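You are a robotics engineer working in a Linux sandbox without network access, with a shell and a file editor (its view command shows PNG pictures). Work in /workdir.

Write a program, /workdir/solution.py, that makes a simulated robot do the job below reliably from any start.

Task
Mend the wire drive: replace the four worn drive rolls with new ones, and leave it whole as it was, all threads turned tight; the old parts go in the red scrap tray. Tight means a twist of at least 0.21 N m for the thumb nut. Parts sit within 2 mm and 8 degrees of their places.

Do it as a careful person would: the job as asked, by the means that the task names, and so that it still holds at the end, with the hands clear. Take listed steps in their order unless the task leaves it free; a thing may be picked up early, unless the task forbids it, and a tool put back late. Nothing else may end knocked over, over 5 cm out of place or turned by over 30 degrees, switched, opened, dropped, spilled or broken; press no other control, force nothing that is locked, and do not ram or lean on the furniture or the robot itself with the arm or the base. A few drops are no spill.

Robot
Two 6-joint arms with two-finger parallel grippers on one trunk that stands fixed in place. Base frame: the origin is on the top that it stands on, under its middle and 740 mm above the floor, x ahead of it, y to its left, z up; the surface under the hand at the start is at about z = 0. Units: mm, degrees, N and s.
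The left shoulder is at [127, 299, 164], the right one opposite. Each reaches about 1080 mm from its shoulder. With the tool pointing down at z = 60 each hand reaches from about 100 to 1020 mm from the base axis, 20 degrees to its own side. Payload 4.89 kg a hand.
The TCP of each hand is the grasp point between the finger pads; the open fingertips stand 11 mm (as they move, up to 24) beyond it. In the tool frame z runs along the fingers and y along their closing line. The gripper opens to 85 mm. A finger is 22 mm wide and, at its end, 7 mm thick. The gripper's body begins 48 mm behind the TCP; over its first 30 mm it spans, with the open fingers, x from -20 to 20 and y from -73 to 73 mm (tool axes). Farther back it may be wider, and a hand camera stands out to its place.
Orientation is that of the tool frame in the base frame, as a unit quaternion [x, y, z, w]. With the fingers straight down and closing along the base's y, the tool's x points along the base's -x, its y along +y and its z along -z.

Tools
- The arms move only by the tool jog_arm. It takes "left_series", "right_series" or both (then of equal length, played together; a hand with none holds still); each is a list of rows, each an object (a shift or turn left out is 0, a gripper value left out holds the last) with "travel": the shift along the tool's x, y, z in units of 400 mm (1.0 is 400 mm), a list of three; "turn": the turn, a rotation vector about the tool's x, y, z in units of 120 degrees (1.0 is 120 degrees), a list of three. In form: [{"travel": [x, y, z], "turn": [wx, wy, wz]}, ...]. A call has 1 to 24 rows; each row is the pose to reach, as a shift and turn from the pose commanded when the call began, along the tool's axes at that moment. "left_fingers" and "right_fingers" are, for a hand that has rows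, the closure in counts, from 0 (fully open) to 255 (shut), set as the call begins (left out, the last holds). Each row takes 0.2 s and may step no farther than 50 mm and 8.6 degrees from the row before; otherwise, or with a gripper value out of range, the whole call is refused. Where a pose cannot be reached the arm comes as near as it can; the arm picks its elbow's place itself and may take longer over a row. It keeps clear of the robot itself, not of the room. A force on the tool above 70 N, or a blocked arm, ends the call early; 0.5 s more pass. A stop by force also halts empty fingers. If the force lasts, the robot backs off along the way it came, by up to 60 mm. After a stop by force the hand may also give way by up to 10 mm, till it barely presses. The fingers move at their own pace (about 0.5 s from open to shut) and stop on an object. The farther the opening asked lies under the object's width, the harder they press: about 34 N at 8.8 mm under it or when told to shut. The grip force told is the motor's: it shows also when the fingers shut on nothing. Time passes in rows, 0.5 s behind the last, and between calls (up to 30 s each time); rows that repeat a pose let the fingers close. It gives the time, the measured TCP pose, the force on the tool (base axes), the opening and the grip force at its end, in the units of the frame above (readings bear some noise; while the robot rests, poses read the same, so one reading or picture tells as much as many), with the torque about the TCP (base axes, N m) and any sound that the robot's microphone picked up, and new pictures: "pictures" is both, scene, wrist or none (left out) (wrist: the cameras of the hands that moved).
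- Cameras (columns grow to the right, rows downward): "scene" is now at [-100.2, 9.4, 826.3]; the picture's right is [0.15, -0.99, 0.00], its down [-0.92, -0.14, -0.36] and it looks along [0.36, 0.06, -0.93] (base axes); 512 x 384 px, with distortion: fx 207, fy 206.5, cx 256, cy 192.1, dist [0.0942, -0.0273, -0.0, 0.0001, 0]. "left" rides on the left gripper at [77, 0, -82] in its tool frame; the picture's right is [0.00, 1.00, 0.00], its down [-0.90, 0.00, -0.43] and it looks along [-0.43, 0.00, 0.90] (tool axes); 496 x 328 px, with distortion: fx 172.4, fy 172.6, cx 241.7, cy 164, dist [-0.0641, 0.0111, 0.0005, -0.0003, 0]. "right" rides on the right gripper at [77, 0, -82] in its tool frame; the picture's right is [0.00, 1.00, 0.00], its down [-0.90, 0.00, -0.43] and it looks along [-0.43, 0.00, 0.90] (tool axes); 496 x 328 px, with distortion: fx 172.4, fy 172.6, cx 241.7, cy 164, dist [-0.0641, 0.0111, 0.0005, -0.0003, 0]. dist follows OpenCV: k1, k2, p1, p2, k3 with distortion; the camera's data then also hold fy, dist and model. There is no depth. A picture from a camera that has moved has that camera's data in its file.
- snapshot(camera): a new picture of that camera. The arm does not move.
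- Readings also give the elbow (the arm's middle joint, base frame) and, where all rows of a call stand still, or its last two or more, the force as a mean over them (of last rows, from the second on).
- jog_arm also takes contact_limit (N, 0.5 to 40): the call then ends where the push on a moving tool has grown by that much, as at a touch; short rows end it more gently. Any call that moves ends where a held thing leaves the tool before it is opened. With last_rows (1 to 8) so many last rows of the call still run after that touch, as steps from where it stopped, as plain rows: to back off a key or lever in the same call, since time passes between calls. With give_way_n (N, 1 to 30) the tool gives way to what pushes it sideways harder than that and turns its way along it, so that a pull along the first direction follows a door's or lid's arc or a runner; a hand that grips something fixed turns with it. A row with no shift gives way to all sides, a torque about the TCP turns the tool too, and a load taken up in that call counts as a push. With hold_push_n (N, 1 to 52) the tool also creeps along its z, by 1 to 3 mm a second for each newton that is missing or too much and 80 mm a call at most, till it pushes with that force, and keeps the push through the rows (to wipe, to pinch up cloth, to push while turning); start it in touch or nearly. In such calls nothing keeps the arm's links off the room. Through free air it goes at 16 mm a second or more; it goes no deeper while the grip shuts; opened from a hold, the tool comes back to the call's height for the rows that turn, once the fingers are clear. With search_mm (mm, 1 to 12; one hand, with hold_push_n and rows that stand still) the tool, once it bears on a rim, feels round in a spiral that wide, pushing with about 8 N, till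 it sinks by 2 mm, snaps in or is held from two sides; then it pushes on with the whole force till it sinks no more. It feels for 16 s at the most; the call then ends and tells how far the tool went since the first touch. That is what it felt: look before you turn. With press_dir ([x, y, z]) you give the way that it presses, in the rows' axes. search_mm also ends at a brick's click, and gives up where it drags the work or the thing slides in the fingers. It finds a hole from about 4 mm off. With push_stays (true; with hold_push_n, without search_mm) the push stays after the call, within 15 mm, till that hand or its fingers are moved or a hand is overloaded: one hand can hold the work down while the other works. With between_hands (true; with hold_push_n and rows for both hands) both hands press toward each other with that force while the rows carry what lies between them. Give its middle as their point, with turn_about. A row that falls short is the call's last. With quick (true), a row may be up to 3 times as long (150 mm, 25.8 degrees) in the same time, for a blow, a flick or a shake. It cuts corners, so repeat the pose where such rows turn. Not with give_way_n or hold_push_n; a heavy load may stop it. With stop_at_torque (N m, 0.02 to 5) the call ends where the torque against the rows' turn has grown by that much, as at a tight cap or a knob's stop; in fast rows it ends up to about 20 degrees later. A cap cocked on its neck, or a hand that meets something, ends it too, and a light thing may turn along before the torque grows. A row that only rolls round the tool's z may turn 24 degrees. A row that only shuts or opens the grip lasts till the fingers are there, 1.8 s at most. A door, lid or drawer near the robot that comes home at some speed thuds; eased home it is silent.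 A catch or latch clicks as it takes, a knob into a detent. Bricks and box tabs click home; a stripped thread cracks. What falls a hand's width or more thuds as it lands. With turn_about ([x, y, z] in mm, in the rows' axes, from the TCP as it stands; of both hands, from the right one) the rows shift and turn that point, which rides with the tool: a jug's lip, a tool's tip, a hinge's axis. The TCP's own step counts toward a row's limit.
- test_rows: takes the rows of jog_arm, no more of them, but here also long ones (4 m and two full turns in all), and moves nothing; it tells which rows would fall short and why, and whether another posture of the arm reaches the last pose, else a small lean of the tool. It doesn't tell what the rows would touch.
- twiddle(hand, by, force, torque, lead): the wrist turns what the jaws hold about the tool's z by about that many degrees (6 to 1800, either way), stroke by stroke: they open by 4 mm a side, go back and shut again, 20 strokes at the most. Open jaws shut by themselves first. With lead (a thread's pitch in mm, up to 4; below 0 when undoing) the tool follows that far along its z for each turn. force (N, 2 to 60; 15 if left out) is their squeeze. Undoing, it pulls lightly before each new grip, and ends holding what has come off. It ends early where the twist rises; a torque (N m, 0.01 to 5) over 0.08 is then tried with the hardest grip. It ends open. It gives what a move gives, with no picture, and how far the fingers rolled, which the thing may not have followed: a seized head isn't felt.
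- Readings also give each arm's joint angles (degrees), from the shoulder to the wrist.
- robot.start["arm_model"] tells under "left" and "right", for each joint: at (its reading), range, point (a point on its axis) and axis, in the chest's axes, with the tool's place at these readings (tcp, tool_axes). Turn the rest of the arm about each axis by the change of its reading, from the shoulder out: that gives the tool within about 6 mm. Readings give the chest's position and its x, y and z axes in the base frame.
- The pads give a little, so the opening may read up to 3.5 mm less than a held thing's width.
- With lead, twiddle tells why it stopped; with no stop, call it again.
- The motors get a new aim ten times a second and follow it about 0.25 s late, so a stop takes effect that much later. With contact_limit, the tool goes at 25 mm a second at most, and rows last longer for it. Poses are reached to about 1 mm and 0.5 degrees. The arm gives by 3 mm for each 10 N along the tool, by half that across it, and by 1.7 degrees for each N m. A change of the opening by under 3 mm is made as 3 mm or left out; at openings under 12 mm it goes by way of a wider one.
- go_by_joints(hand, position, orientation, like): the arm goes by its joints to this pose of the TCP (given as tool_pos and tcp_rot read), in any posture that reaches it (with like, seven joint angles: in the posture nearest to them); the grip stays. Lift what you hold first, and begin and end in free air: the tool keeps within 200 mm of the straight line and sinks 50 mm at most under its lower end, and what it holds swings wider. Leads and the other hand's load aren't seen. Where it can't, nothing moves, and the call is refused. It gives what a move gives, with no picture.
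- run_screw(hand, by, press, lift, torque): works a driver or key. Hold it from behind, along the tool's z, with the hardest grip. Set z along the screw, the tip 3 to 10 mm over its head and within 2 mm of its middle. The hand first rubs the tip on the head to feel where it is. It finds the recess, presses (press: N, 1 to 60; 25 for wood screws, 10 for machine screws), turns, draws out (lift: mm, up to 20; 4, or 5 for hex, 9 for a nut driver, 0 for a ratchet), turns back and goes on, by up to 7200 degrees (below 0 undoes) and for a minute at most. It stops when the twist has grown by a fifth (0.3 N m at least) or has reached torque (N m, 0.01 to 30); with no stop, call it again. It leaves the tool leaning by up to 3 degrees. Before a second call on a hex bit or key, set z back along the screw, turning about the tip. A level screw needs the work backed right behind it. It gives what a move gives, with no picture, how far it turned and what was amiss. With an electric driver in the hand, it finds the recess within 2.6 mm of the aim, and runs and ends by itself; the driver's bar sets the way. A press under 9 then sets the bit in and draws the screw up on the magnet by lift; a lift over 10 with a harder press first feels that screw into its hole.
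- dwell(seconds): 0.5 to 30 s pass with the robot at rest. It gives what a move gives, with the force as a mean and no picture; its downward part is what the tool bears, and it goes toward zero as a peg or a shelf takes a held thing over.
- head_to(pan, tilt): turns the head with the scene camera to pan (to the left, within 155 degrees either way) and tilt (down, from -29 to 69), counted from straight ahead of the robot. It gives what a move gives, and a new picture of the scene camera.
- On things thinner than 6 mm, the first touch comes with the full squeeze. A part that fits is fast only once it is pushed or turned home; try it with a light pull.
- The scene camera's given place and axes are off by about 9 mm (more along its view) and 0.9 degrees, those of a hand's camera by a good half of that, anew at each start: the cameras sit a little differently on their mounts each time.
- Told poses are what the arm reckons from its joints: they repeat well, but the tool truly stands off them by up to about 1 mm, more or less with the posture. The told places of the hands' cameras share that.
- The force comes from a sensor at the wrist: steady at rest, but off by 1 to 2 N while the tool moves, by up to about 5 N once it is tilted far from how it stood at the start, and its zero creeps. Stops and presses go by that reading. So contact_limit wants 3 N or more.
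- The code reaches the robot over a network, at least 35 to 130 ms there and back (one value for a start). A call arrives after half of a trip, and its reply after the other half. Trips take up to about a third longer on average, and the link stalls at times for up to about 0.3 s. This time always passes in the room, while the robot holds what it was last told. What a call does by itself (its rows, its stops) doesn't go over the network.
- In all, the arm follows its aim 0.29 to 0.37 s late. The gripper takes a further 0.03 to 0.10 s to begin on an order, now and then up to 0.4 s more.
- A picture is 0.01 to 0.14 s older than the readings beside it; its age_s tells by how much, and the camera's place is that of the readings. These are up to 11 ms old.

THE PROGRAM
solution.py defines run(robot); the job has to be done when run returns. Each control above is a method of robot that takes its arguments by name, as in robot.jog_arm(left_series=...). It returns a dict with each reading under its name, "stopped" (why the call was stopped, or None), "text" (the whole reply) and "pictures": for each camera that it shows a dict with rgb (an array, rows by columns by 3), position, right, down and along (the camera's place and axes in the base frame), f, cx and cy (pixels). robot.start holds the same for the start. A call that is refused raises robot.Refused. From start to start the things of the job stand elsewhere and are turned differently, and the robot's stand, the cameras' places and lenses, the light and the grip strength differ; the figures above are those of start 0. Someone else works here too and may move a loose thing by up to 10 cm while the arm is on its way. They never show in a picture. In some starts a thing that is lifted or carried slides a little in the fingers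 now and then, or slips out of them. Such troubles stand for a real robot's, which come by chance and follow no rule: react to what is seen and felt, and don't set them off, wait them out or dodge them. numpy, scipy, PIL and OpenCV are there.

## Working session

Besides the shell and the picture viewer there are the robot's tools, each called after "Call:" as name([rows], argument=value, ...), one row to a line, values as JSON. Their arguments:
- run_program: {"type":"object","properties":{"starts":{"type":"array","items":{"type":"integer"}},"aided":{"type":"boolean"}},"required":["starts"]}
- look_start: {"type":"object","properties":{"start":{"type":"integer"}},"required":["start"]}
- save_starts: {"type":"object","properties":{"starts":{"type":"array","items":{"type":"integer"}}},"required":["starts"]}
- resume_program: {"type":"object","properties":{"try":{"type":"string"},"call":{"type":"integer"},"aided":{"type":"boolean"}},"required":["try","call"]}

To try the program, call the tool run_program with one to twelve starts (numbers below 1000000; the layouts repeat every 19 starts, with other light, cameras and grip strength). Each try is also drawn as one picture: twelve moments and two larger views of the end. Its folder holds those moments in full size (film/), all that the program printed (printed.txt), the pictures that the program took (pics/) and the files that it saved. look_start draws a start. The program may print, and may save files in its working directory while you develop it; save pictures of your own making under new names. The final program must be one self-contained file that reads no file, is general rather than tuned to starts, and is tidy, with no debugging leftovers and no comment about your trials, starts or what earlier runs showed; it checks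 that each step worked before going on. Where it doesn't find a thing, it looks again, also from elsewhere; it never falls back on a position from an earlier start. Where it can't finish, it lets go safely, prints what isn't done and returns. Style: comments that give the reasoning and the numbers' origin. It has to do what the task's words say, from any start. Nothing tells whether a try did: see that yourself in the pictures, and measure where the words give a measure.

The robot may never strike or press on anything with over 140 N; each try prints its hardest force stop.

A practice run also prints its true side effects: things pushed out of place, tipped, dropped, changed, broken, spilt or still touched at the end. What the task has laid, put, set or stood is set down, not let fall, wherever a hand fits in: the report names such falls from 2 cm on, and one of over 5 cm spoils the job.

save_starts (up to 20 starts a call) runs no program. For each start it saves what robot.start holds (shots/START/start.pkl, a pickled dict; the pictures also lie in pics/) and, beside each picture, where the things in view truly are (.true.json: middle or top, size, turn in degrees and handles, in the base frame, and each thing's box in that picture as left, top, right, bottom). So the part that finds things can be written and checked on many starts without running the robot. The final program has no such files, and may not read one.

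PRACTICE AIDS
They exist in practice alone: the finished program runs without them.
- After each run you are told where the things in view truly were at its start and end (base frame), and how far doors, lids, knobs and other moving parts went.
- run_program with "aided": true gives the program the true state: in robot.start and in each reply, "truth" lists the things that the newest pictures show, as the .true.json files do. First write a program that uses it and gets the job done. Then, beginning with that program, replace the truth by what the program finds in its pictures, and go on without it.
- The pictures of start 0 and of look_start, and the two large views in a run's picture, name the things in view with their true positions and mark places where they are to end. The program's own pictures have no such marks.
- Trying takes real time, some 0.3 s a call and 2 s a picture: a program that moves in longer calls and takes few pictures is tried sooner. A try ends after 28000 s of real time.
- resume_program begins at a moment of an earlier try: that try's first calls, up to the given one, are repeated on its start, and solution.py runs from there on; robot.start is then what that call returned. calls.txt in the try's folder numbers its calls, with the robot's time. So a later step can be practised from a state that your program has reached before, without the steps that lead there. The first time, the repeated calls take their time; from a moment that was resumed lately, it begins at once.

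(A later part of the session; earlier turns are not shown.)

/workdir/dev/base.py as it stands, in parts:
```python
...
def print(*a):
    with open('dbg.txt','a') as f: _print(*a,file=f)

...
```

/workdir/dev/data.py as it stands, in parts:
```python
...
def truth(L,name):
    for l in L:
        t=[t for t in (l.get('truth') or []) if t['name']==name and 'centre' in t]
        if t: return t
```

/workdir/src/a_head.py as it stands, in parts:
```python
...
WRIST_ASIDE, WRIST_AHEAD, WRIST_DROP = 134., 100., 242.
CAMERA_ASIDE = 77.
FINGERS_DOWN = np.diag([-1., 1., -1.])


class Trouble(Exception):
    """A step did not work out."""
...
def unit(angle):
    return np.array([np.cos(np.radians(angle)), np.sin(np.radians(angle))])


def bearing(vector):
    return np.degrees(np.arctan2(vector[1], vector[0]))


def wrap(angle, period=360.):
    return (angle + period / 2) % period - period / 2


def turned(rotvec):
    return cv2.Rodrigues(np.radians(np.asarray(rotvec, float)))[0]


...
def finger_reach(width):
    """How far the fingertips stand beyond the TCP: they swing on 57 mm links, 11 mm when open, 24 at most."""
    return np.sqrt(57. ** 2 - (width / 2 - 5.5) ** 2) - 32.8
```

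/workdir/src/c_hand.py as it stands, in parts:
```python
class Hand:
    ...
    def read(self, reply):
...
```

View /workdir/v/a.png

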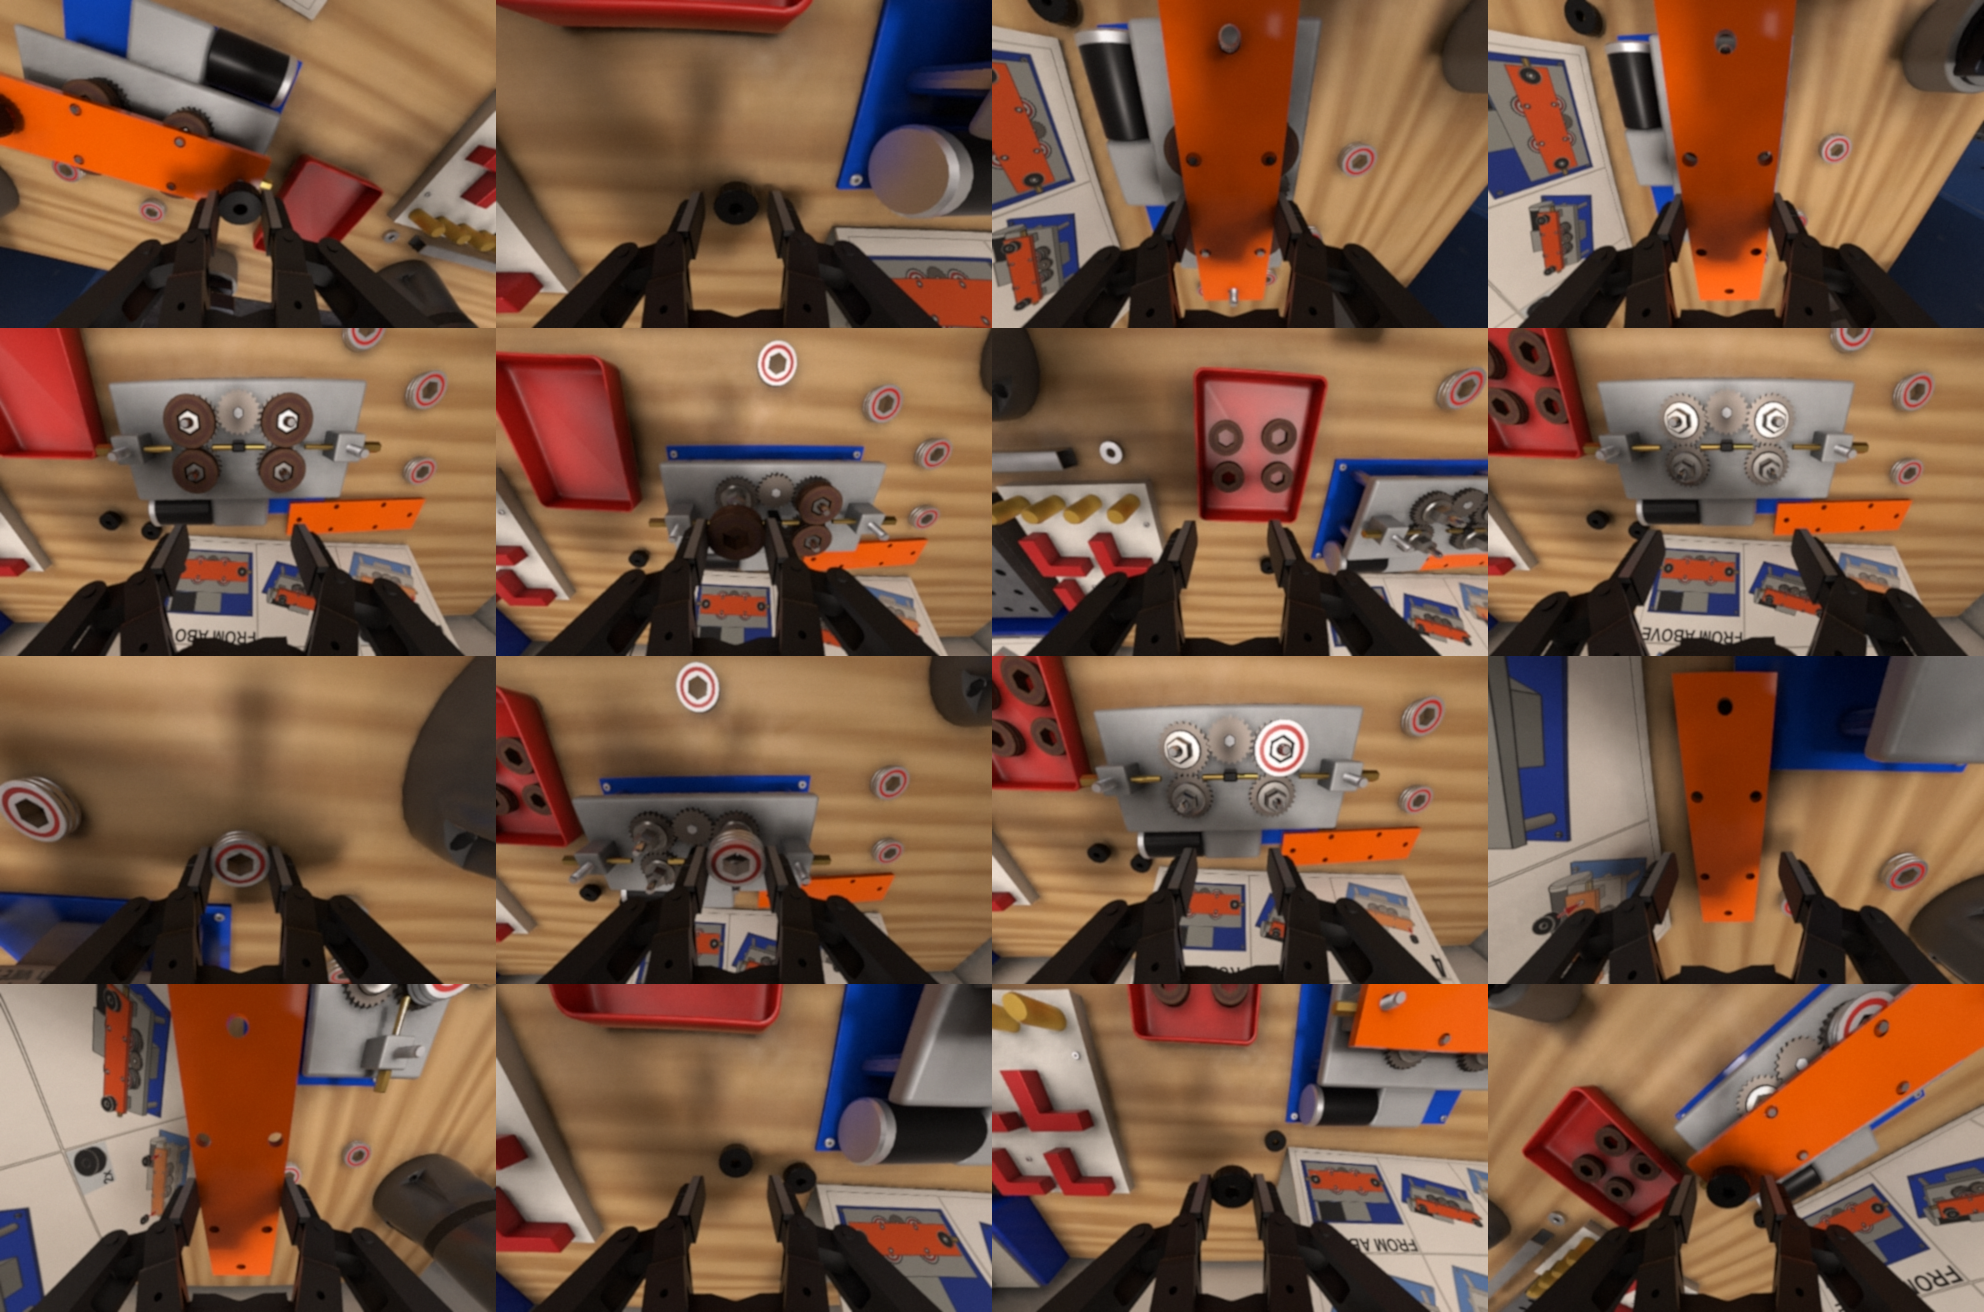

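```bash
cd /workdir
cat > src/b_see.py <<'E'


class View:
    """A picture and its camera. mount corrects the told camera pose: three shifts and three turns in its axes."""

    def __init__(self, picture, mount=np.zeros(6), hand=None):
        self.picture = picture
        self.rgb = np.asarray(picture["rgb"], np.float32)
        self.fingers = hand and (hand.pos, hand.axes, hand.width)
        self.remount(mount)

    def remount(self, mount):
        u, _, vt = np.linalg.svd(np.column_stack([self.picture[axis] for axis in ("right", "down", "along")]))
        self.eye = np.array(self.picture["position"]) + u @ vt @ mount[:3]
        self.axes = u @ vt @ turned(mount[3:])

    def pixels(self, points):
        """Columns and rows of points. Those far off the axis, where the lens model folds back, fall outside."""
        p = self.picture
        x, y, depth = np.moveaxis((points - self.eye) @ self.axes, -1, 0)
        x, y = x / np.maximum(depth, 1.), y / np.maximum(depth, 1.)
        k1, k2, p1, p2, k3 = p.get("dist", np.zeros(5))
        r2 = x * x + y * y
        gain = np.where(r2 < 3.5, 1 + r2 * (k1 + r2 * (k2 + r2 * k3)), 2.)
        return np.stack([(x * gain + 2 * p1 * x * y + p2 * (r2 + 2 * x * x)) * p["f"] + p["cx"],
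                         (y * gain + 2 * p2 * x * y + p1 * (r2 + 2 * y * y)) * p.get("fy", p["f"]) + p["cy"]], -1)

    def sample(self, image, points):
        """The image's values at points; NaN outside the picture and behind the hand's own fingers."""
        uv = self.pixels(points)
        values = ndimage.map_coordinates(image.astype(np.float32), [uv[..., 1], uv[..., 0]], order=1, cval=np.nan)
        if self.fingers:
            pos, axes, width = self.fingers
            eye, rays = (self.eye - pos) @ axes, (points - self.eye) @ axes
            for face in (FINGER_HALF, -FINGER_HALF):
                share = (face - eye[0]) / np.minimum(rays[..., 0], -1e-6)
                y, z = eye[1] + share * rays[..., 1], eye[2] + share * rays[..., 2]
                values[(share < 1.05) & (z < finger_reach(width) + 3) & ((abs(y) > width / 2 - 1) | (z < -25))] = np.nan
        return values

    def plan(self, image, centre, half, step):
        """The image laid flat on the level plane through centre, and the point of each cell."""
        ticks = np.arange(-round(half / step), round(half / step) + 1) * step
        points = np.stack(np.meshgrid(ticks, ticks, [0.], indexing="ij"), -1)[:, :, 0] + centre
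        return self.sample(image, points), points

    # The bench's wood has red, green and blue as 1.33 : 1 : 0.66; the colour cues are built round that.
    def orange(self):
        """High on the plate alone, and linear in the colours, so that blur doesn't shift its edges."""
        r, g, b = np.moveaxis(self.rgb, -1, 0)
        return np.minimum(r - 1.33 * g, 1.5 * (g - b))

    def crimson(self):
        """High on a new roll's red ring; zero on wood and on steel alike."""
        return self.rgb @ [1, -2, 1] / (self.rgb.mean(2) + 20)

    def dark(self):
        return -np.log(self.rgb[..., 0] + 20)

    def mask(self, colour):
        hue, saturation, value = np.moveaxis(cv2.cvtColor(cv2.GaussianBlur(self.rgb, (0, 0), .7), cv2.COLOR_RGB2HSV), -1, 0)
        middle, spread, least, most = COLOURS[colour]
        return (abs(wrap(hue - middle)) < spread) & (saturation > least) & (saturation <= most) & (value > 35)


def cells(half, step):
    ticks = np.arange(-int(half / step), int(half / step) + 1) * step
    return np.meshgrid(ticks, ticks, indexing="ij")


def mean_under(values, kernel):
    """The mean of the seen cells under a kernel at each place; NaN where less than half of it is seen."""
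    kernel = np.float32(kernel / kernel.sum())
    total, seen = (cv2.filter2D(np.float32(layer), -1, kernel, borderType=cv2.BORDER_CONSTANT)
                   for layer in (np.nan_to_num(values), np.isfinite(values)))
    return total / np.where(seen > .5, seen, np.nan)


def find_rectangle(view, colour, size, centre, half):
    """The best fit (x, y, bearing of its length) of a level rectangle of a colour, and its quality up to 1."""
    step = 3.
    values, points = view.plan(view.mask(colour), centre, half, step)
    x, y = cells(np.hypot(*size) / 2 + 15, step)
    best, pose = 0., None
    for angle in np.arange(0, 180, 4.):
        c, s = unit(angle)
        outside = np.maximum(abs(x * c + y * s) - size[0] / 2, abs(y * c - x * s) - size[1] / 2)
        score = np.nan_to_num(mean_under(values, abs(outside + 9) < 9) - mean_under(values, abs(outside - 6) < 6))
        if score.max() > best:
            best, pose = score.max(), np.array([*points.reshape(-1, 3)[score.argmax(), :2], angle])
    return pose, best


def find_rounds(view, cue, band, surround, centre, half, step):
    """Places where cue is higher in a band of radii than in the surround, on nearly all sides; best first."""
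    values, points = view.plan(cue, centre, half, step)
    x, y = cells(surround[1], step)
    radius, sector = np.hypot(x, y), bearing([x, y]) // 60 % 6
    inner, outer = ((radius >= low) & (radius <= high) for low, high in (band, surround))
    contrast = np.nan_to_num([mean_under(values, inner & (sector == k)) - mean_under(values, outer & (sector == k))
                              for k in range(6)])
    mean, weak = contrast.mean(0), np.sort(contrast, 0)[:2].mean(0)
    peaks = (mean == ndimage.maximum_filter(mean, int(30 / step))) & (weak > .01)
    return sorted(zip(points[peaks], weak[peaks]), key=lambda found: -found[1])
E
python - <<'E'
import re
s=open('/workdir/src/a_head.py').read()
s=s.replace('CAMERA_ASIDE = 77.\n','CAMERA_ASIDE, FINGER_HALF = 77., 11.\n')
s=s.replace('FINGERS_DOWN = np.diag([-1., 1., -1.])\n','''FINGERS_DOWN = np.diag([-1., 1., -1.])
# Hue (middle, spread) and saturation (from, to), wide enough for the cameras' casts and for shadows.
COLOURS = {"orange": (20, 10, .72, 1), "red": (0, 12, .4, 1), "wood": (31, 11, .33, .72), "blue": (222, 20, .5, 1)}
''')
open('/workdir/src/a_head.py','w').write(s)
E
cat > dev/lib.py <<'E'
import sys,glob,pickle,time; sys.path.insert(0,'/workdir/dev')
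for f in sorted(glob.glob('/workdir/src/*.py')): exec(compile(open(f).read(),f,'exec'))
np.set_printoptions(precision=2,suppress=True,linewidth=220)
def save(ims,cols,out='v/a.png'):
    h=max(i.shape[0] for i in ims); w=max(i.shape[1] for i in ims); M=np.zeros((h*((len(ims)+cols-1)//cols),w*cols,3),np.uint8)
    for k,i in enumerate(ims):
        i=np.clip(np.nan_to_num(i),0,255); M[k//cols*h:k//cols*h+i.shape[0],k%cols*w:k%cols*w+i.shape[1]]=i if i.ndim==3 else i[...,None]
    cv2.imwrite('/workdir/'+out,M[...,::-1])
def rgbplan(v,c,half,step): return np.dstack([v.plan(v.rgb[...,k],np.array(c,float),half,step)[0] for k in range(3)])[::-1,::-1]
E
cat > dev/t1.py <<'E'
from lib import *; from data import *
ims=[]
for s,L in SETS.items():
    X,Y=truth(L,'keeper plate')[0]['centre'][:2]; tr=truth(L,'red scrap tray')[0]
    for l in [l for l in L if l['tag'] in('scene','high','tray')]+[l for l in L if l['tag']=='survey'][:1]:
        v=View(l['pic']); t=time.time()
        p,q=find_rectangle(v,'orange',(216,56),np.array([300,0,95.]),450); p2,q2=find_rectangle(v,'red',(170,130),np.array([300,0,30.]),500)
        print(s,l['tag'],l['side'][0],p-[X,Y,90],round(q,2),p2-[*tr['centre'][:2],(tr['yaw']+90)%180],round(q2,2),round(time.time()-t,2))
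        if l['tag'] in('scene','survey') or l['side']=='left':
            im=v.rgb*.5; im[v.mask('wood')]+=[0,90,0]; im[v.mask('red')]=[255,0,0]; im[v.mask('orange')]=[255,160,0]; im[v.mask('blue')]=[0,0,255]; ims.append(im[:270,:496])
save(ims,4)
E
python dev/t1.py
```

```text
2 scene s [-6. 23.  2.] 0.71 [-7. 16. -1.] 0.84 1.71
2 high l [ 0. -4. -2.] 0.61 [-4.  1. -1.] 0.83 1.59
2 high r [-3.  5.  2.] 0.57 [-1. 10. -1.] 0.83 1.59
2 survey l [-3.  2. -2.] 0.75 [-7.  4. -1.] 0.73 1.59
5 scene s [ 3. -6.  2.] 0.71 [  4. -11.   0.] 0.77 1.56
5 high l [-3. -3.  2.] 0.58 [-2.  1.  0.] 0.79 1.56
5 high r [ 3. -3. -2.] 0.59 [1. 1. 0.] 0.81 1.57
5 survey r [ 0.  0. -2.] 0.76 [-2.  4. -4.] 0.67 1.59
6 scene s [-3.  9. -2.] 0.72 [ 1. 13.  0.] 0.88 1.64
6 high l [ -6. -15.  -2.] 0.56 [-8. -8.  0.] 0.68 1.57
6 high r [-6.  0.  2.] 0.52 [-5.  4.  0.] 0.88 1.62
6 survey r [-9.  3. -2.] 0.76 [-8. 10.  0.] 0.61 1.58
7 scene s [-9. 15.  2.] 0.71 [-5. 24.  2.] 0.83 1.81
7 high l [ 3. -6.  2.] 0.61 [ 7.  0. -2.] 0.82 1.58
7 high r [ 6.  0. -2.] 0.6 [ 4.  9. -2.] 0.88 1.7
7 survey r [ 3.  6. -2.] 0.76 [ 1. 15. -2.] 0.71 2.27
10 scene s [-9.  5. -2.] 0.69 [-9.  6.  0.] 0.88 2.42
10 high l [ 0. -4.  2.] 0.6 [0. 3. 0.] 0.87 1.88
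10 high r [ 9. -1. -2.] 0.59 [9. 9. 0.] 0.87 2.04
10 survey r [ 6.  5. -2.] 0.75 [ 3. 15. -4.] 0.65 2.5
13 scene s [-1.  9. -2.] 0.74 [-2.  8. -1.] 0.86 2.14
13 high l [5. 3. 2.] 0.6 [ 4.  8. -1.] 0.87 1.61
13 high r [-1.  0.  2.] 0.55 [ 1.  8. -1.] 0.85 1.6
13 survey r [-1.  6.  2.] 0.76 [-2.  8. -1.] 0.67 1.74
18 scene s [-13.  20.  -2.] 0.71 [-17.  32.  -1.] 0.88 2.23
18 high l [  8. -10.  -2.] 0.55 [10. -1. -1.] 0.86 2.21
18 high r [-1. -1. -2.] 0.56 [-5. -1. -1.] 0.77 1.73
18 survey r [-1. -1. -2.] 0.69 [-11. -16.   3.] 0.62 2.07
```

View /workdir/v/a.png

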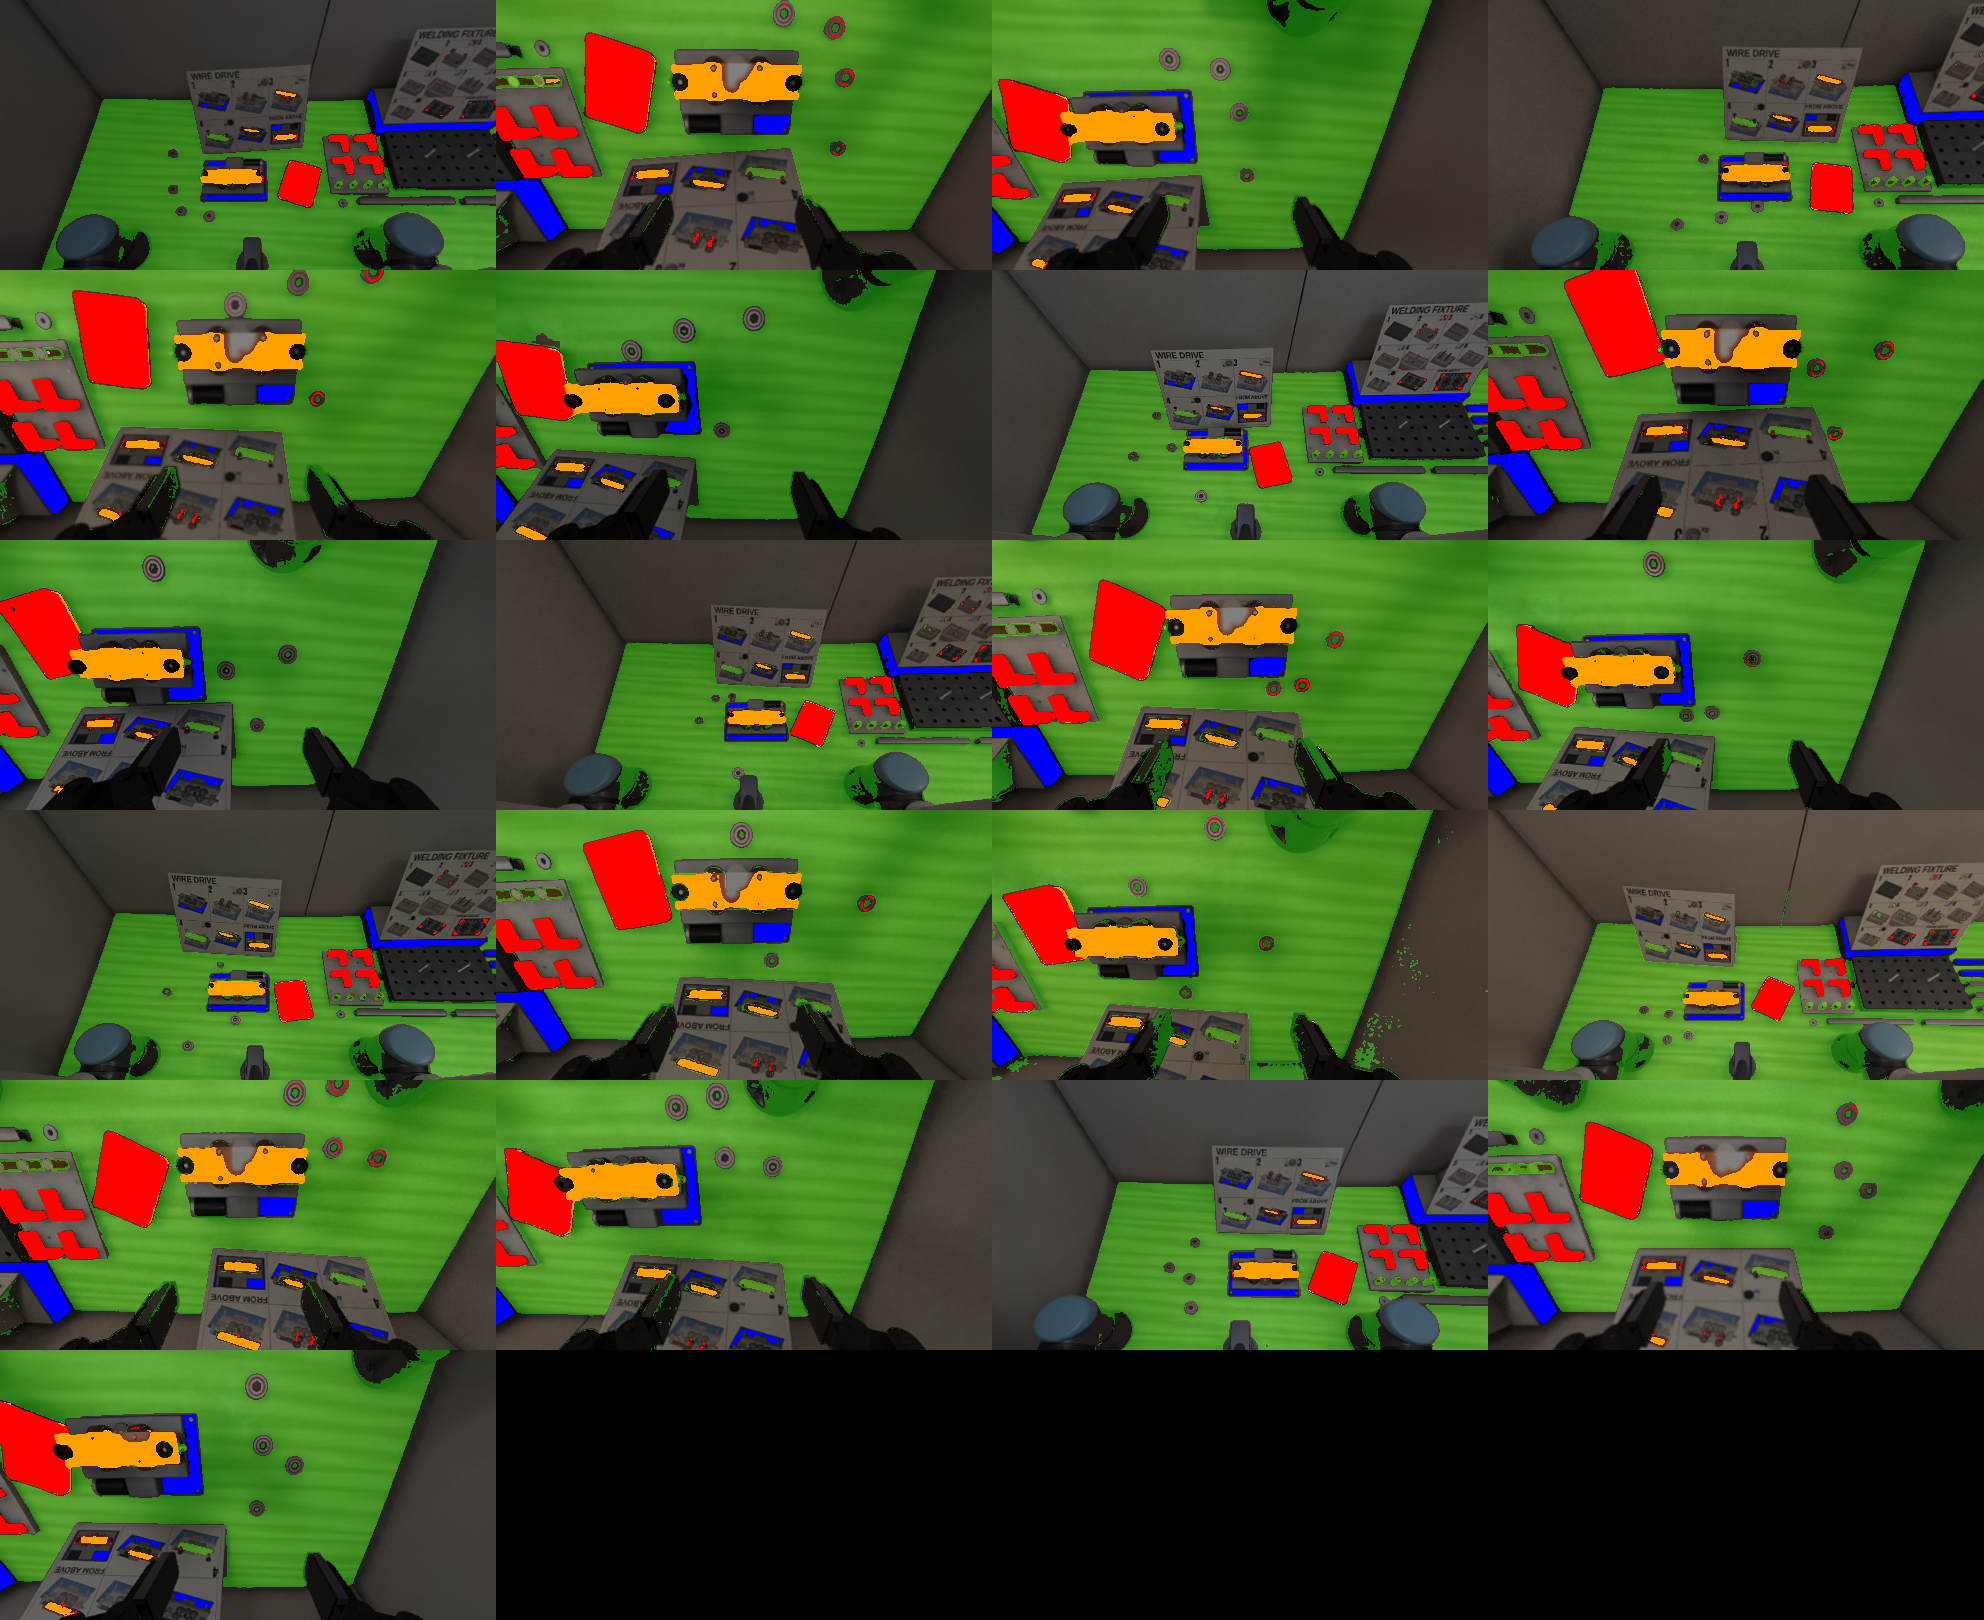

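```bash
cd /workdir && python - <<'E'
s=open('/workdir/src/b_see.py').read()
s=s.replace('''        self.remount(mount)

''','''        self.remount(mount)
        wood = self.mask("wood")
        if wood.mean() > .1:
            cast = np.median(self.rgb[wood], 0)
            self.rgb *= WOOD / cast * cast[1]

''',1).replace("self.rgb = np.asarray(picture","self.rgb = np.array(picture")
s+='''

def prism(view, corners, top, axes, height):
    """Points along each side of a prism's silhouette: its lower edge where the camera sees that side."""
    sides = np.roll(corners, -1, 0) - corners
    outward = sides[:, ::-1] * [1, -1]
    facing = ((((view.eye - top) @ axes)[:2] - corners) * outward).sum(1) > 0
    flat = corners[:, None] + sides[:, None] * np.linspace(.06, .94, 160 // len(corners))[:, None]
    return flat @ axes[:, :2].T + top - height * facing[:, None, None] * axes[:, 2]


def find_edges(view, cue, outline, reach, floor):
    """Where cue drops most steeply within reach pixels of an outline: which points, their pixels, their normals."""
    uv = view.pixels(outline)
    normals = np.gradient(uv, axis=1)[..., ::-1] * [-1, 1]
    normals /= np.linalg.norm(normals, axis=-1, keepdims=True) + 1e-9
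    shifts = np.arange(-reach - 2, reach + 2.1, .25)
    probes = uv[:, :, None] + normals[:, :, None] * shifts[:, None]
    profile = ndimage.map_coordinates(cue, [probes[..., 1], probes[..., 0]], order=1, cval=np.nan)
    drop = np.nan_to_num(-4 * ndimage.gaussian_filter1d(profile, 3, order=1, truncate=2.5))
    at = drop[..., 8:-8].argmax(-1) + 8
    before, peak, after = (np.take_along_axis(drop, at[..., None] + k, -1)[..., 0] for k in (-1, 0, 1))
    shift = shifts[at] + .125 * (before - after) / np.minimum(before - 2 * peak + after, -1e-6)
    good = (np.minimum(before, after) > floor) & (peak >= np.maximum(before, after))
    good &= np.isfinite(view.sample(cue, outline))
    return good, (uv + normals * shift[..., None])[good], normals[good]


def fit_outline(views, cue, outline, guess, spread, reaches, floor):
    """Adjust the numbers in guess, each good to about spread, till outline(view, numbers) lies on the edges of cue.

    Gives the numbers and the share of the outline that has an edge on it. One more unknown takes up that blur
    and sharpening move all edges outwards or inwards alike."""
    cues = [cue(view) for view in views]
    start, spread = np.append(guess, 0.), np.append(spread, .5)
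    numbers = start

    def misses(x):
        return np.concatenate([((view.pixels(outline(view, x[:-1]))[good] - uv) * normals).sum(1) + x[-1]
                               for view, (good, uv, normals) in zip(views, edges)])

    for reach in reaches:
        edges = [find_edges(view, image, outline(view, numbers[:-1]), reach, floor) for view, image in zip(views, cues)]
        numbers = least_squares(lambda x: np.append(misses(x), reach / 20 * (x - start) / spread), numbers,
                                loss="cauchy", f_scale=reach / 10, x_scale=spread, xtol=1e-5, ftol=1e-5).x
    return numbers[:-1], (abs(misses(numbers)) < .7).sum() / sum(good.size for good, _, _ in edges)


def polygon(count, radius):
    return radius * unit(np.arange(count) * 360 / count).T


def calibrate(views, drive):
    """The camera's mount and the drive's pose (x, y, turn), from views of the keeper plate in its place."""
    def outline(view, x):
        view.remount(x[:6])
        return prism(view, PLATE_CORNERS, np.array([*x[6:8], PLATE_TOP]), turned([0, 0, x[8]]), PLATE_THICKNESS)

    fit, share = fit_outline(views, View.orange, outline, np.append(np.zeros(6), drive),
                             [5, 5, 8, 1, 1, 1, 20, 20, 5], (16, 10, 5, 3, 3), 6)
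    return fit[:6], fit[6:], share
'''
open('/workdir/src/b_see.py','w').write(s)
s=open('/workdir/src/a_head.py').read()
s=s.replace('# Hue (middle','''PLATE_CORNERS = np.array([[108., -28], [108, 28], [-108, 28], [-108, -28]])
PLATE_TOP, PLATE_THICKNESS = 95., 8.
WOOD = np.array([1.33, 1, .66])
# Hue (middle''')
open('/workdir/src/a_head.py','w').write(s)
E
cat >> dev/lib.py <<'E'
class FH:
    def __init__(s,l): s.pos=np.array(l['mp']); s.axes=np.array(l['mR']); s.width=l['w']
def V(l,mount=np.zeros(6)): return View(l['pic'],mount,FH(l) if 'mp' in l else None)
E
cat > dev/t2.py <<'E'
from lib import *; from data import *
M={}
for s,L in SETS.items():
    X,Y=truth(L,'keeper plate')[0]['centre'][:2]
    for side in('left','right'):
        ls=[l for l in L if l['tag'] in('high','cal') and l['side']==side]
        if len(ls)<5: continue
        p,q=find_rectangle(V(ls[0]),'orange',(216,56),np.array([X,Y,95.]),200); t=time.time()
        m,d,sh=calibrate([V(l) for l in ls],p); M[s,side]=m
        m2,d2,sh=calibrate([V(l) for l in ls[:1]+ls[2:]],p)
        cam=lambda m:(V(ls[2],m).eye-ls[2]['mp'])@ls[2]['mR']
        print(s,side[0],len(ls),m,d-[X,Y,90],round(sh,2),m2-m,d2-d,cam(m),round(time.time()-t,1))
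pickle.dump(M,open('dev/mounts.pkl','wb'))
E
python dev/t2.py
```

```text
2 l 6 [ 1.74  0.6  -0.78 -0.31  0.33 -0.63] [ 0.16 -0.61  0.39] 0.6 [ 0.05  0.05  0.06  0.03 -0.02 -0.  ] [ 0.01  0.01 -0.02] [ 76.5    2.25 -82.06] 0.5
2 r 6 [-5.66  2.77 -5.23 -0.44  0.54 -0.19] [-0.37 -0.09  0.53] 0.61 [ 0.04  0.04  0.05  0.02 -0.01 -0.01] [ 0.    0.01 -0.  ] [ 76.88  -5.35 -87.51] 1.1
5 l 6 [-0.49  0.76  1.02 -0.48  0.39  0.12] [-0.52 -0.44  0.31] 0.57 [ 0.12  0.06  0.05  0.04 -0.04  0.01] [ 0.01  0.02 -0.04] [ 75.94  -0.47 -80.35] 0.7
5 r 6 [ 5.69 -1.97 -1.68 -0.05 -0.02 -0.57] [ 0.21 -0.14  0.17] 0.64 [-0.    0.04  0.03  0.02  0.    0.01] [ 0.   -0.01 -0.01] [ 79.36   5.56 -82.01] 0.7
6 l 6 [-3.2  -0.89 17.58 -0.24  0.65 -1.09] [  1.32 -27.52   1.25] 0.45 [-0.71  0.07 -0.05 -0.02  0.33 -0.71] [0.37 0.1  0.78] [ 69.98  -3.35 -64.6 ] 2.1
6 r 6 [-0.35  7.21 -1.09 -0.07  0.33 -0.4 ] [0.36 0.03 0.39] 0.6 [ 0.01 -0.01 -0.02 -0.01 -0.    0.01] [-0.   -0.02 -0.01] [ 71.1   -0.33 -85.09] 0.7
7 l 6 [-0.8  -0.28 -2.65  0.31  0.61  0.57] [-0.28  0.05  0.18] 0.64 [-0.03  0.14  0.09  0.07  0.01  0.01] [ 0.01 -0.    0.  ] [ 78.32  -0.56 -82.86] 0.8
7 r 6 [-0.85 -1.52 -6.45  0.25  0.26 -0.65] [-0.17 -0.57  0.37] 0.64 [-0.01 -0.01 -0.12 -0.03  0.    0.03] [-0.01  0.   -0.02] [ 81.51  -1.07 -86.32] 0.6
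10 l 6 [ 1.13  2.18 -4.65 -0.5   0.25  0.39] [0.52 0.3  0.27] 0.6 [-0.01  0.07  0.05  0.04  0.01 -0.02] [0.01 0.02 0.02] [ 76.34   0.68 -86.03] 0.6
10 r 6 [ 1.08 -2.85 -5.1   0.46  0.04 -0.68] [0.19 0.27 0.38] 0.63 [-0.04  0.    0.    0.    0.01 -0.02] [0.   0.01 0.03] [ 81.63   1.46 -84.93] 0.8
13 l 6 [ 2.42 -1.3  -1.03  0.39 -0.42 -0.01] [-0.48  0.95 -0.21] 0.64 [ 0.    0.02 -0.01  0.01  0.   -0.01] [0.   0.01 0.  ] [ 79.08   2.72 -81.52] 0.9
13 r 6 [-2.66  0.33 -2.66 -0.25  0.31 -0.06] [0.2 0.4 0.2] 0.62 [ 0.01  0.01  0.    0.   -0.   -0.01] [ 0.   -0.    0.01] [ 77.71  -3.05 -84.08] 1.0
18 l 6 [-5.8   6.06 -5.99  0.21  0.53  0.48] [ 10.91 -10.98  -0.06] 0.4 [-0.05 -0.01 -0.01 -0.01  0.02 -0.01] [-0.   -0.01  0.02] [ 73.93  -5.99 -88.72] 1.0
18 r 6 [-1.13 -2.87  2.11 -0.4   0.69 -0.52] [-1.01 -0.13  0.3 ] 0.6 [-0.11  0.03 -0.09 -0.01  0.04 -0.06] [0.01 0.02 0.07] [ 78.49  -1.46 -78.26] 1.1
```

```bash
cd /workdir && python - <<'E'
s=open('/workdir/src/b_see.py').read()
i=s.index('def calibrate')
s=s[:i]+'''def calibrate(views, drive):
    """The camera's mount and the drive's pose (x, y, bearing), from views of the keeper plate in its place."""
    middles = [find_rectangle(view, "orange", PLATE_SIZE, [*drive[:2], PLATE_TOP], 180)[0] for view in views]
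    seen = [view.pixels(np.array([*middle[:2], PLATE_TOP])) for view, middle in zip(views, middles)]
    spread = np.array([4, 4, 6, .6, .6, .6, 30, 30, 5])

    def rough(x):
        for view in views:
            view.remount(x[:6])
        return np.append([view.pixels(np.append(x[6:], PLATE_TOP)) - uv for view, uv in zip(views, seen)],
                         2 * x[:6] / spread[:6])

    def outline(view, x):
        view.remount(x[:6])
        return prism(view, PLATE_CORNERS, np.append(x[6:8], PLATE_TOP), turned([0, 0, x[8]]), PLATE_THICKNESS)

    guess = least_squares(rough, np.append(np.zeros(6), drive[:2]), loss="soft_l1", f_scale=2).x
    fit, share = fit_outline(views, View.orange, outline, np.append(guess, drive[2]), spread, (10, 6, 3, 3), 6)
    return fit[:6], fit[6:], share
'''
s=s.replace('best, pose = 0., None','best, pose = 0., np.array([*centre[:2], 0.])')
open('/workdir/src/b_see.py','w').write(s)
s=open('/workdir/src/a_head.py').read()
s=s.replace('PLATE_CORNERS = np.array([[108., -28], [108, 28], [-108, 28], [-108, -28]])','PLATE_SIZE = np.array([216., 56.])\nPLATE_CORNERS = PLATE_SIZE / 2 * np.array([[1, -1], [1, 1], [-1, 1], [-1, -1]])')
open('/workdir/src/a_head.py','w').write(s)
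E
cat > dev/t2.py <<'E'
from lib import *; from data import *
from multiprocessing import Pool
def one(a):
    s,side,dx,dy=a; L=SETS[s]
    X,Y=truth(L,'keeper plate')[0]['centre'][:2]
    ls=[dict(l,pic=dict(l['pic'],cx=l['pic']['cx']+dx,cy=l['pic']['cy']+dy)) for l in L if l['tag'] in('high','cal') and l['side']==side]
    p,q=find_rectangle(V(ls[0]),'orange',(216,56),np.array([X,Y,95.]),200)
    vs=[V(l) for l in ls]; m,d,sh=calibrate(vs,p); r=[]
    for v in vs:
        v.remount(m); o=prism(v,PLATE_CORNERS,np.append(d[:2],95),turned([0,0,d[2]]),8); g,uv,n=find_edges(v,v.orange(),o,3,6); r+=list(((v.pixels(o)[g]-uv)*n).sum(1))
    r=np.array(r); return np.r_[m,d-[X,Y,90],sh,np.median(r),10*np.median(abs(r-np.median(r)))]
K=[(s,side) for s in SETS for side in('left','right')]
cv2.setNumThreads(1)
with Pool(7) as P:
    for dx,dy in[(0,0),(-.5,-.5),(.5,.5),(-1,-1)]:
        R=np.array(P.map(one,[(*k,dx,dy) for k in K])); print(dx,dy,R.mean(0),R.std(0))
        if dx==-.5: print(R)
E
nproc; OMP_NUM_THREADS=1 python dev/t2.py
```

```text
2
0 0 [-0.8  -7.16 16.45  0.12  0.65 -0.22  0.74 -1.23  0.22  0.4   0.39  3.37] [ 9.23  9.7  20.69  0.79  4.06  2.14  1.73  5.81  3.86  0.26  1.08  2.91]
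-0.5 -0.5 [ 4.03 -5.88 17.46  0.65 -1.91  1.17  0.26 -1.23 -1.98  0.39  0.31  3.53] [12.66  8.85 21.76  1.48  6.05  5.4   1.64  5.48  7.43  0.27  1.07  3.42]
[[  1.94   0.53  -0.63  -0.17   0.09  -0.49   0.15  -0.59   0.19   0.61  -0.16   1.49]
 [ -5.46   2.72  -5.13  -0.3    0.3   -0.08  -0.37  -0.09   0.35   0.63  -0.14   1.41]
 [ -0.21   0.67   1.15  -0.35   0.12   0.28  -0.52  -0.43   0.07   0.58  -0.22   2.  ]
 [  5.88  -2.02  -1.52   0.08  -0.25  -0.46   0.22  -0.12  -0.01   0.64  -0.15   1.3 ]
 [ -2.45  -0.98  17.44  -0.15   0.12  -0.03   0.73   0.13   0.09   0.63  -0.13   1.45]
 [-17.44 -13.27  37.65  -0.02   8.37  -0.01   0.11   3.67   4.08   0.11   2.1    2.88]
 [  6.58 -12.87  39.33   3.01  -3.6    0.46  -2.1    2.38  -1.83   0.06  -0.43   5.15]
 [ -0.78  -1.61  -6.27   0.39   0.07  -0.59  -0.17  -0.55   0.26   0.64  -0.22   1.39]
 [  1.33   2.12  -4.52  -0.36   0.01   0.5    0.52   0.31   0.09   0.6   -0.22   1.63]
 [  4.07 -25.26  44.07  -0.02  -1.46   3.1    2.79  -8.78  -3.3    0.08   2.76   2.15]
 [  5.24 -10.98  27.47   1.8   -2.53  -9.83   1.92 -18.25   7.32   0.09  -1.01  13.72]
 [ -2.41   0.28  -2.59  -0.12   0.06   0.06   0.21   0.37   0.     0.63  -0.14   1.6 ]
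 [ 20.44 -21.47  44.92   0.45  -7.8    6.94   3.36   2.47  -9.48   0.05   1.92   5.28]
 [ 39.74  -0.2   53.11   4.85 -20.28  16.47  -3.18   2.26 -25.54   0.08   0.42   8.  ]]
0.5 0.5 [ 0.75 -7.4  17.47 -0.42  0.86 -1.48  2.    1.37  1.61  0.38  0.82  2.42] [15.15 12.66 23.43  1.02  5.83  7.25  2.47 15.88  8.92  0.25  1.25  1.29]
-1 -1 [ 1.47 -5.89 16.28  0.73 -0.33 -1.53  0.24 -1.41  1.19  0.4   0.33  3.84] [11.74  8.59 19.65  1.06  4.7   4.4   1.07  5.    5.71  0.26  1.1   3.34]
```

```bash
cd /workdir && python - <<'E'
s=open('/workdir/src/b_see.py').read()
s=s.replace('''def mean_under(values, kernel):
    """The mean of the seen cells under a kernel at each place; NaN where less than half of it is seen."""
    kernel = np.float32(kernel / kernel.sum())
    total, seen = (cv2.filter2D(np.float32(layer), -1, kernel, borderType=cv2.BORDER_CONSTANT)
                   for layer in (np.nan_to_num(values), np.isfinite(values)))
    return total / np.where(seen > .5, seen, np.nan)
''','''def share_under(values, kernel):
    """The mean under a kernel at each place; cells that aren't seen count as zero."""
    return cv2.filter2D(np.nan_to_num(np.float32(values)), -1, np.float32(kernel / kernel.sum()),
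                        borderType=cv2.BORDER_CONSTANT)


def mean_under(values, kernel):
    """The mean of the seen cells under a kernel at each place; NaN where less than half of it is seen."""
    seen = share_under(np.isfinite(values), kernel)
    return share_under(values, kernel) / np.where(seen > .5, seen, np.nan)
''')
s=s.replace("score = np.nan_to_num(mean_under(values, abs(outside + 9) < 9) - mean_under(values, abs(outside - 6) < 6))","score = share_under(values, abs(outside + 9) < 9) - share_under(values, abs(outside - 6) < 6)")
s=s.replace('''* p.get("fy", p["f"]) + p["cy"]], -1)''','''* p.get("fy", p["f"]) + p["cy"]], -1) - .5''')
open('/workdir/src/b_see.py','w').write(s)
E
sed -i 's/Pool(7)/Pool(2)/; s/\[(0,0),(-.5,-.5),(.5,.5),(-1,-1)\]/[(0,0),(-.5,-.5),(.5,.5)]/; s/if dx==-.5: print(R)/if dx==0: print(R); pickle.dump({k:r[:6] for k,r in zip(K,R)},open("dev\/mounts.pkl","wb"))/' dev/t2.py; OMP_NUM_THREADS=1 python dev/t2.py
```

```text
0 0 [ 1.53 -0.05 -1.34  0.06 -0.4   0.9   0.11  2.46 -0.99  0.6  -0.17  1.56] [3.77 2.62 6.11 0.34 1.05 2.06 0.6  5.21 2.38 0.04 0.04 0.25]
[[  1.95   0.53  -0.63  -0.17   0.09  -0.49   0.15  -0.59   0.19   0.61  -0.16   1.49]
 [ -5.46   2.72  -5.13  -0.3    0.3   -0.08  -0.37  -0.09   0.35   0.63  -0.14   1.41]
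 [ -0.21   0.67   1.15  -0.35   0.12   0.28  -0.52  -0.43   0.07   0.58  -0.22   2.  ]
 [  5.88  -2.02  -1.52   0.08  -0.25  -0.46   0.22  -0.12  -0.01   0.64  -0.15   1.29]
 [ -0.24  -0.9   17.53  -0.1   -0.9    2.18   0.85   2.73  -2.34   0.58  -0.13   1.54]
 [ -0.18   7.12  -0.96   0.06   0.1   -0.27   0.36   0.05   0.19   0.62  -0.17   1.21]
 [  0.29  -0.35  -2.54   0.43   0.05   0.6   -0.25  18.65  -0.08   0.48  -0.22   1.87]
 [ -0.78  -1.61  -6.27   0.39   0.07  -0.59  -0.17  -0.55   0.26   0.64  -0.23   1.39]
 [  1.33   2.12  -4.52  -0.36   0.01   0.5    0.52   0.31   0.09   0.6   -0.22   1.63]
 [ 10.78  -1.26  -4.27   0.68  -3.85   7.45   1.64   9.61  -8.61   0.57  -0.15   1.4 ]
 [  2.65  -1.38  -0.85   0.52  -0.66   0.13  -0.48   0.97  -0.41   0.63  -0.12   1.4 ]
 [ -2.41   0.28  -2.59  -0.12   0.06   0.06   0.21   0.37   0.     0.63  -0.14   1.61]
 [  4.84  -3.71 -10.58   0.35   0.44   0.39   0.12  -0.29  -0.01   0.6   -0.25   2.09]
 [  2.99  -2.84   2.35  -0.29  -1.13   2.96  -0.76   3.87  -3.6    0.58  -0.15   1.55]]
-0.5 -0.5 [ 1.2  -0.14 -1.2   0.2  -0.44  0.62  0.1   2.   -0.73  0.6  -0.19  1.59] [3.53 2.69 6.14 0.34 1.16 2.1  0.44 5.3  2.43 0.04 0.05 0.25]
0.5 0.5 [ 2.08  0.13 -1.31 -0.08 -0.46  1.3   0.19  5.72 -1.4   0.57 -0.14  1.68] [5.24 2.62 6.07 0.34 1.45 2.78 0.76 7.42 3.25 0.06 0.06 0.32]
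```

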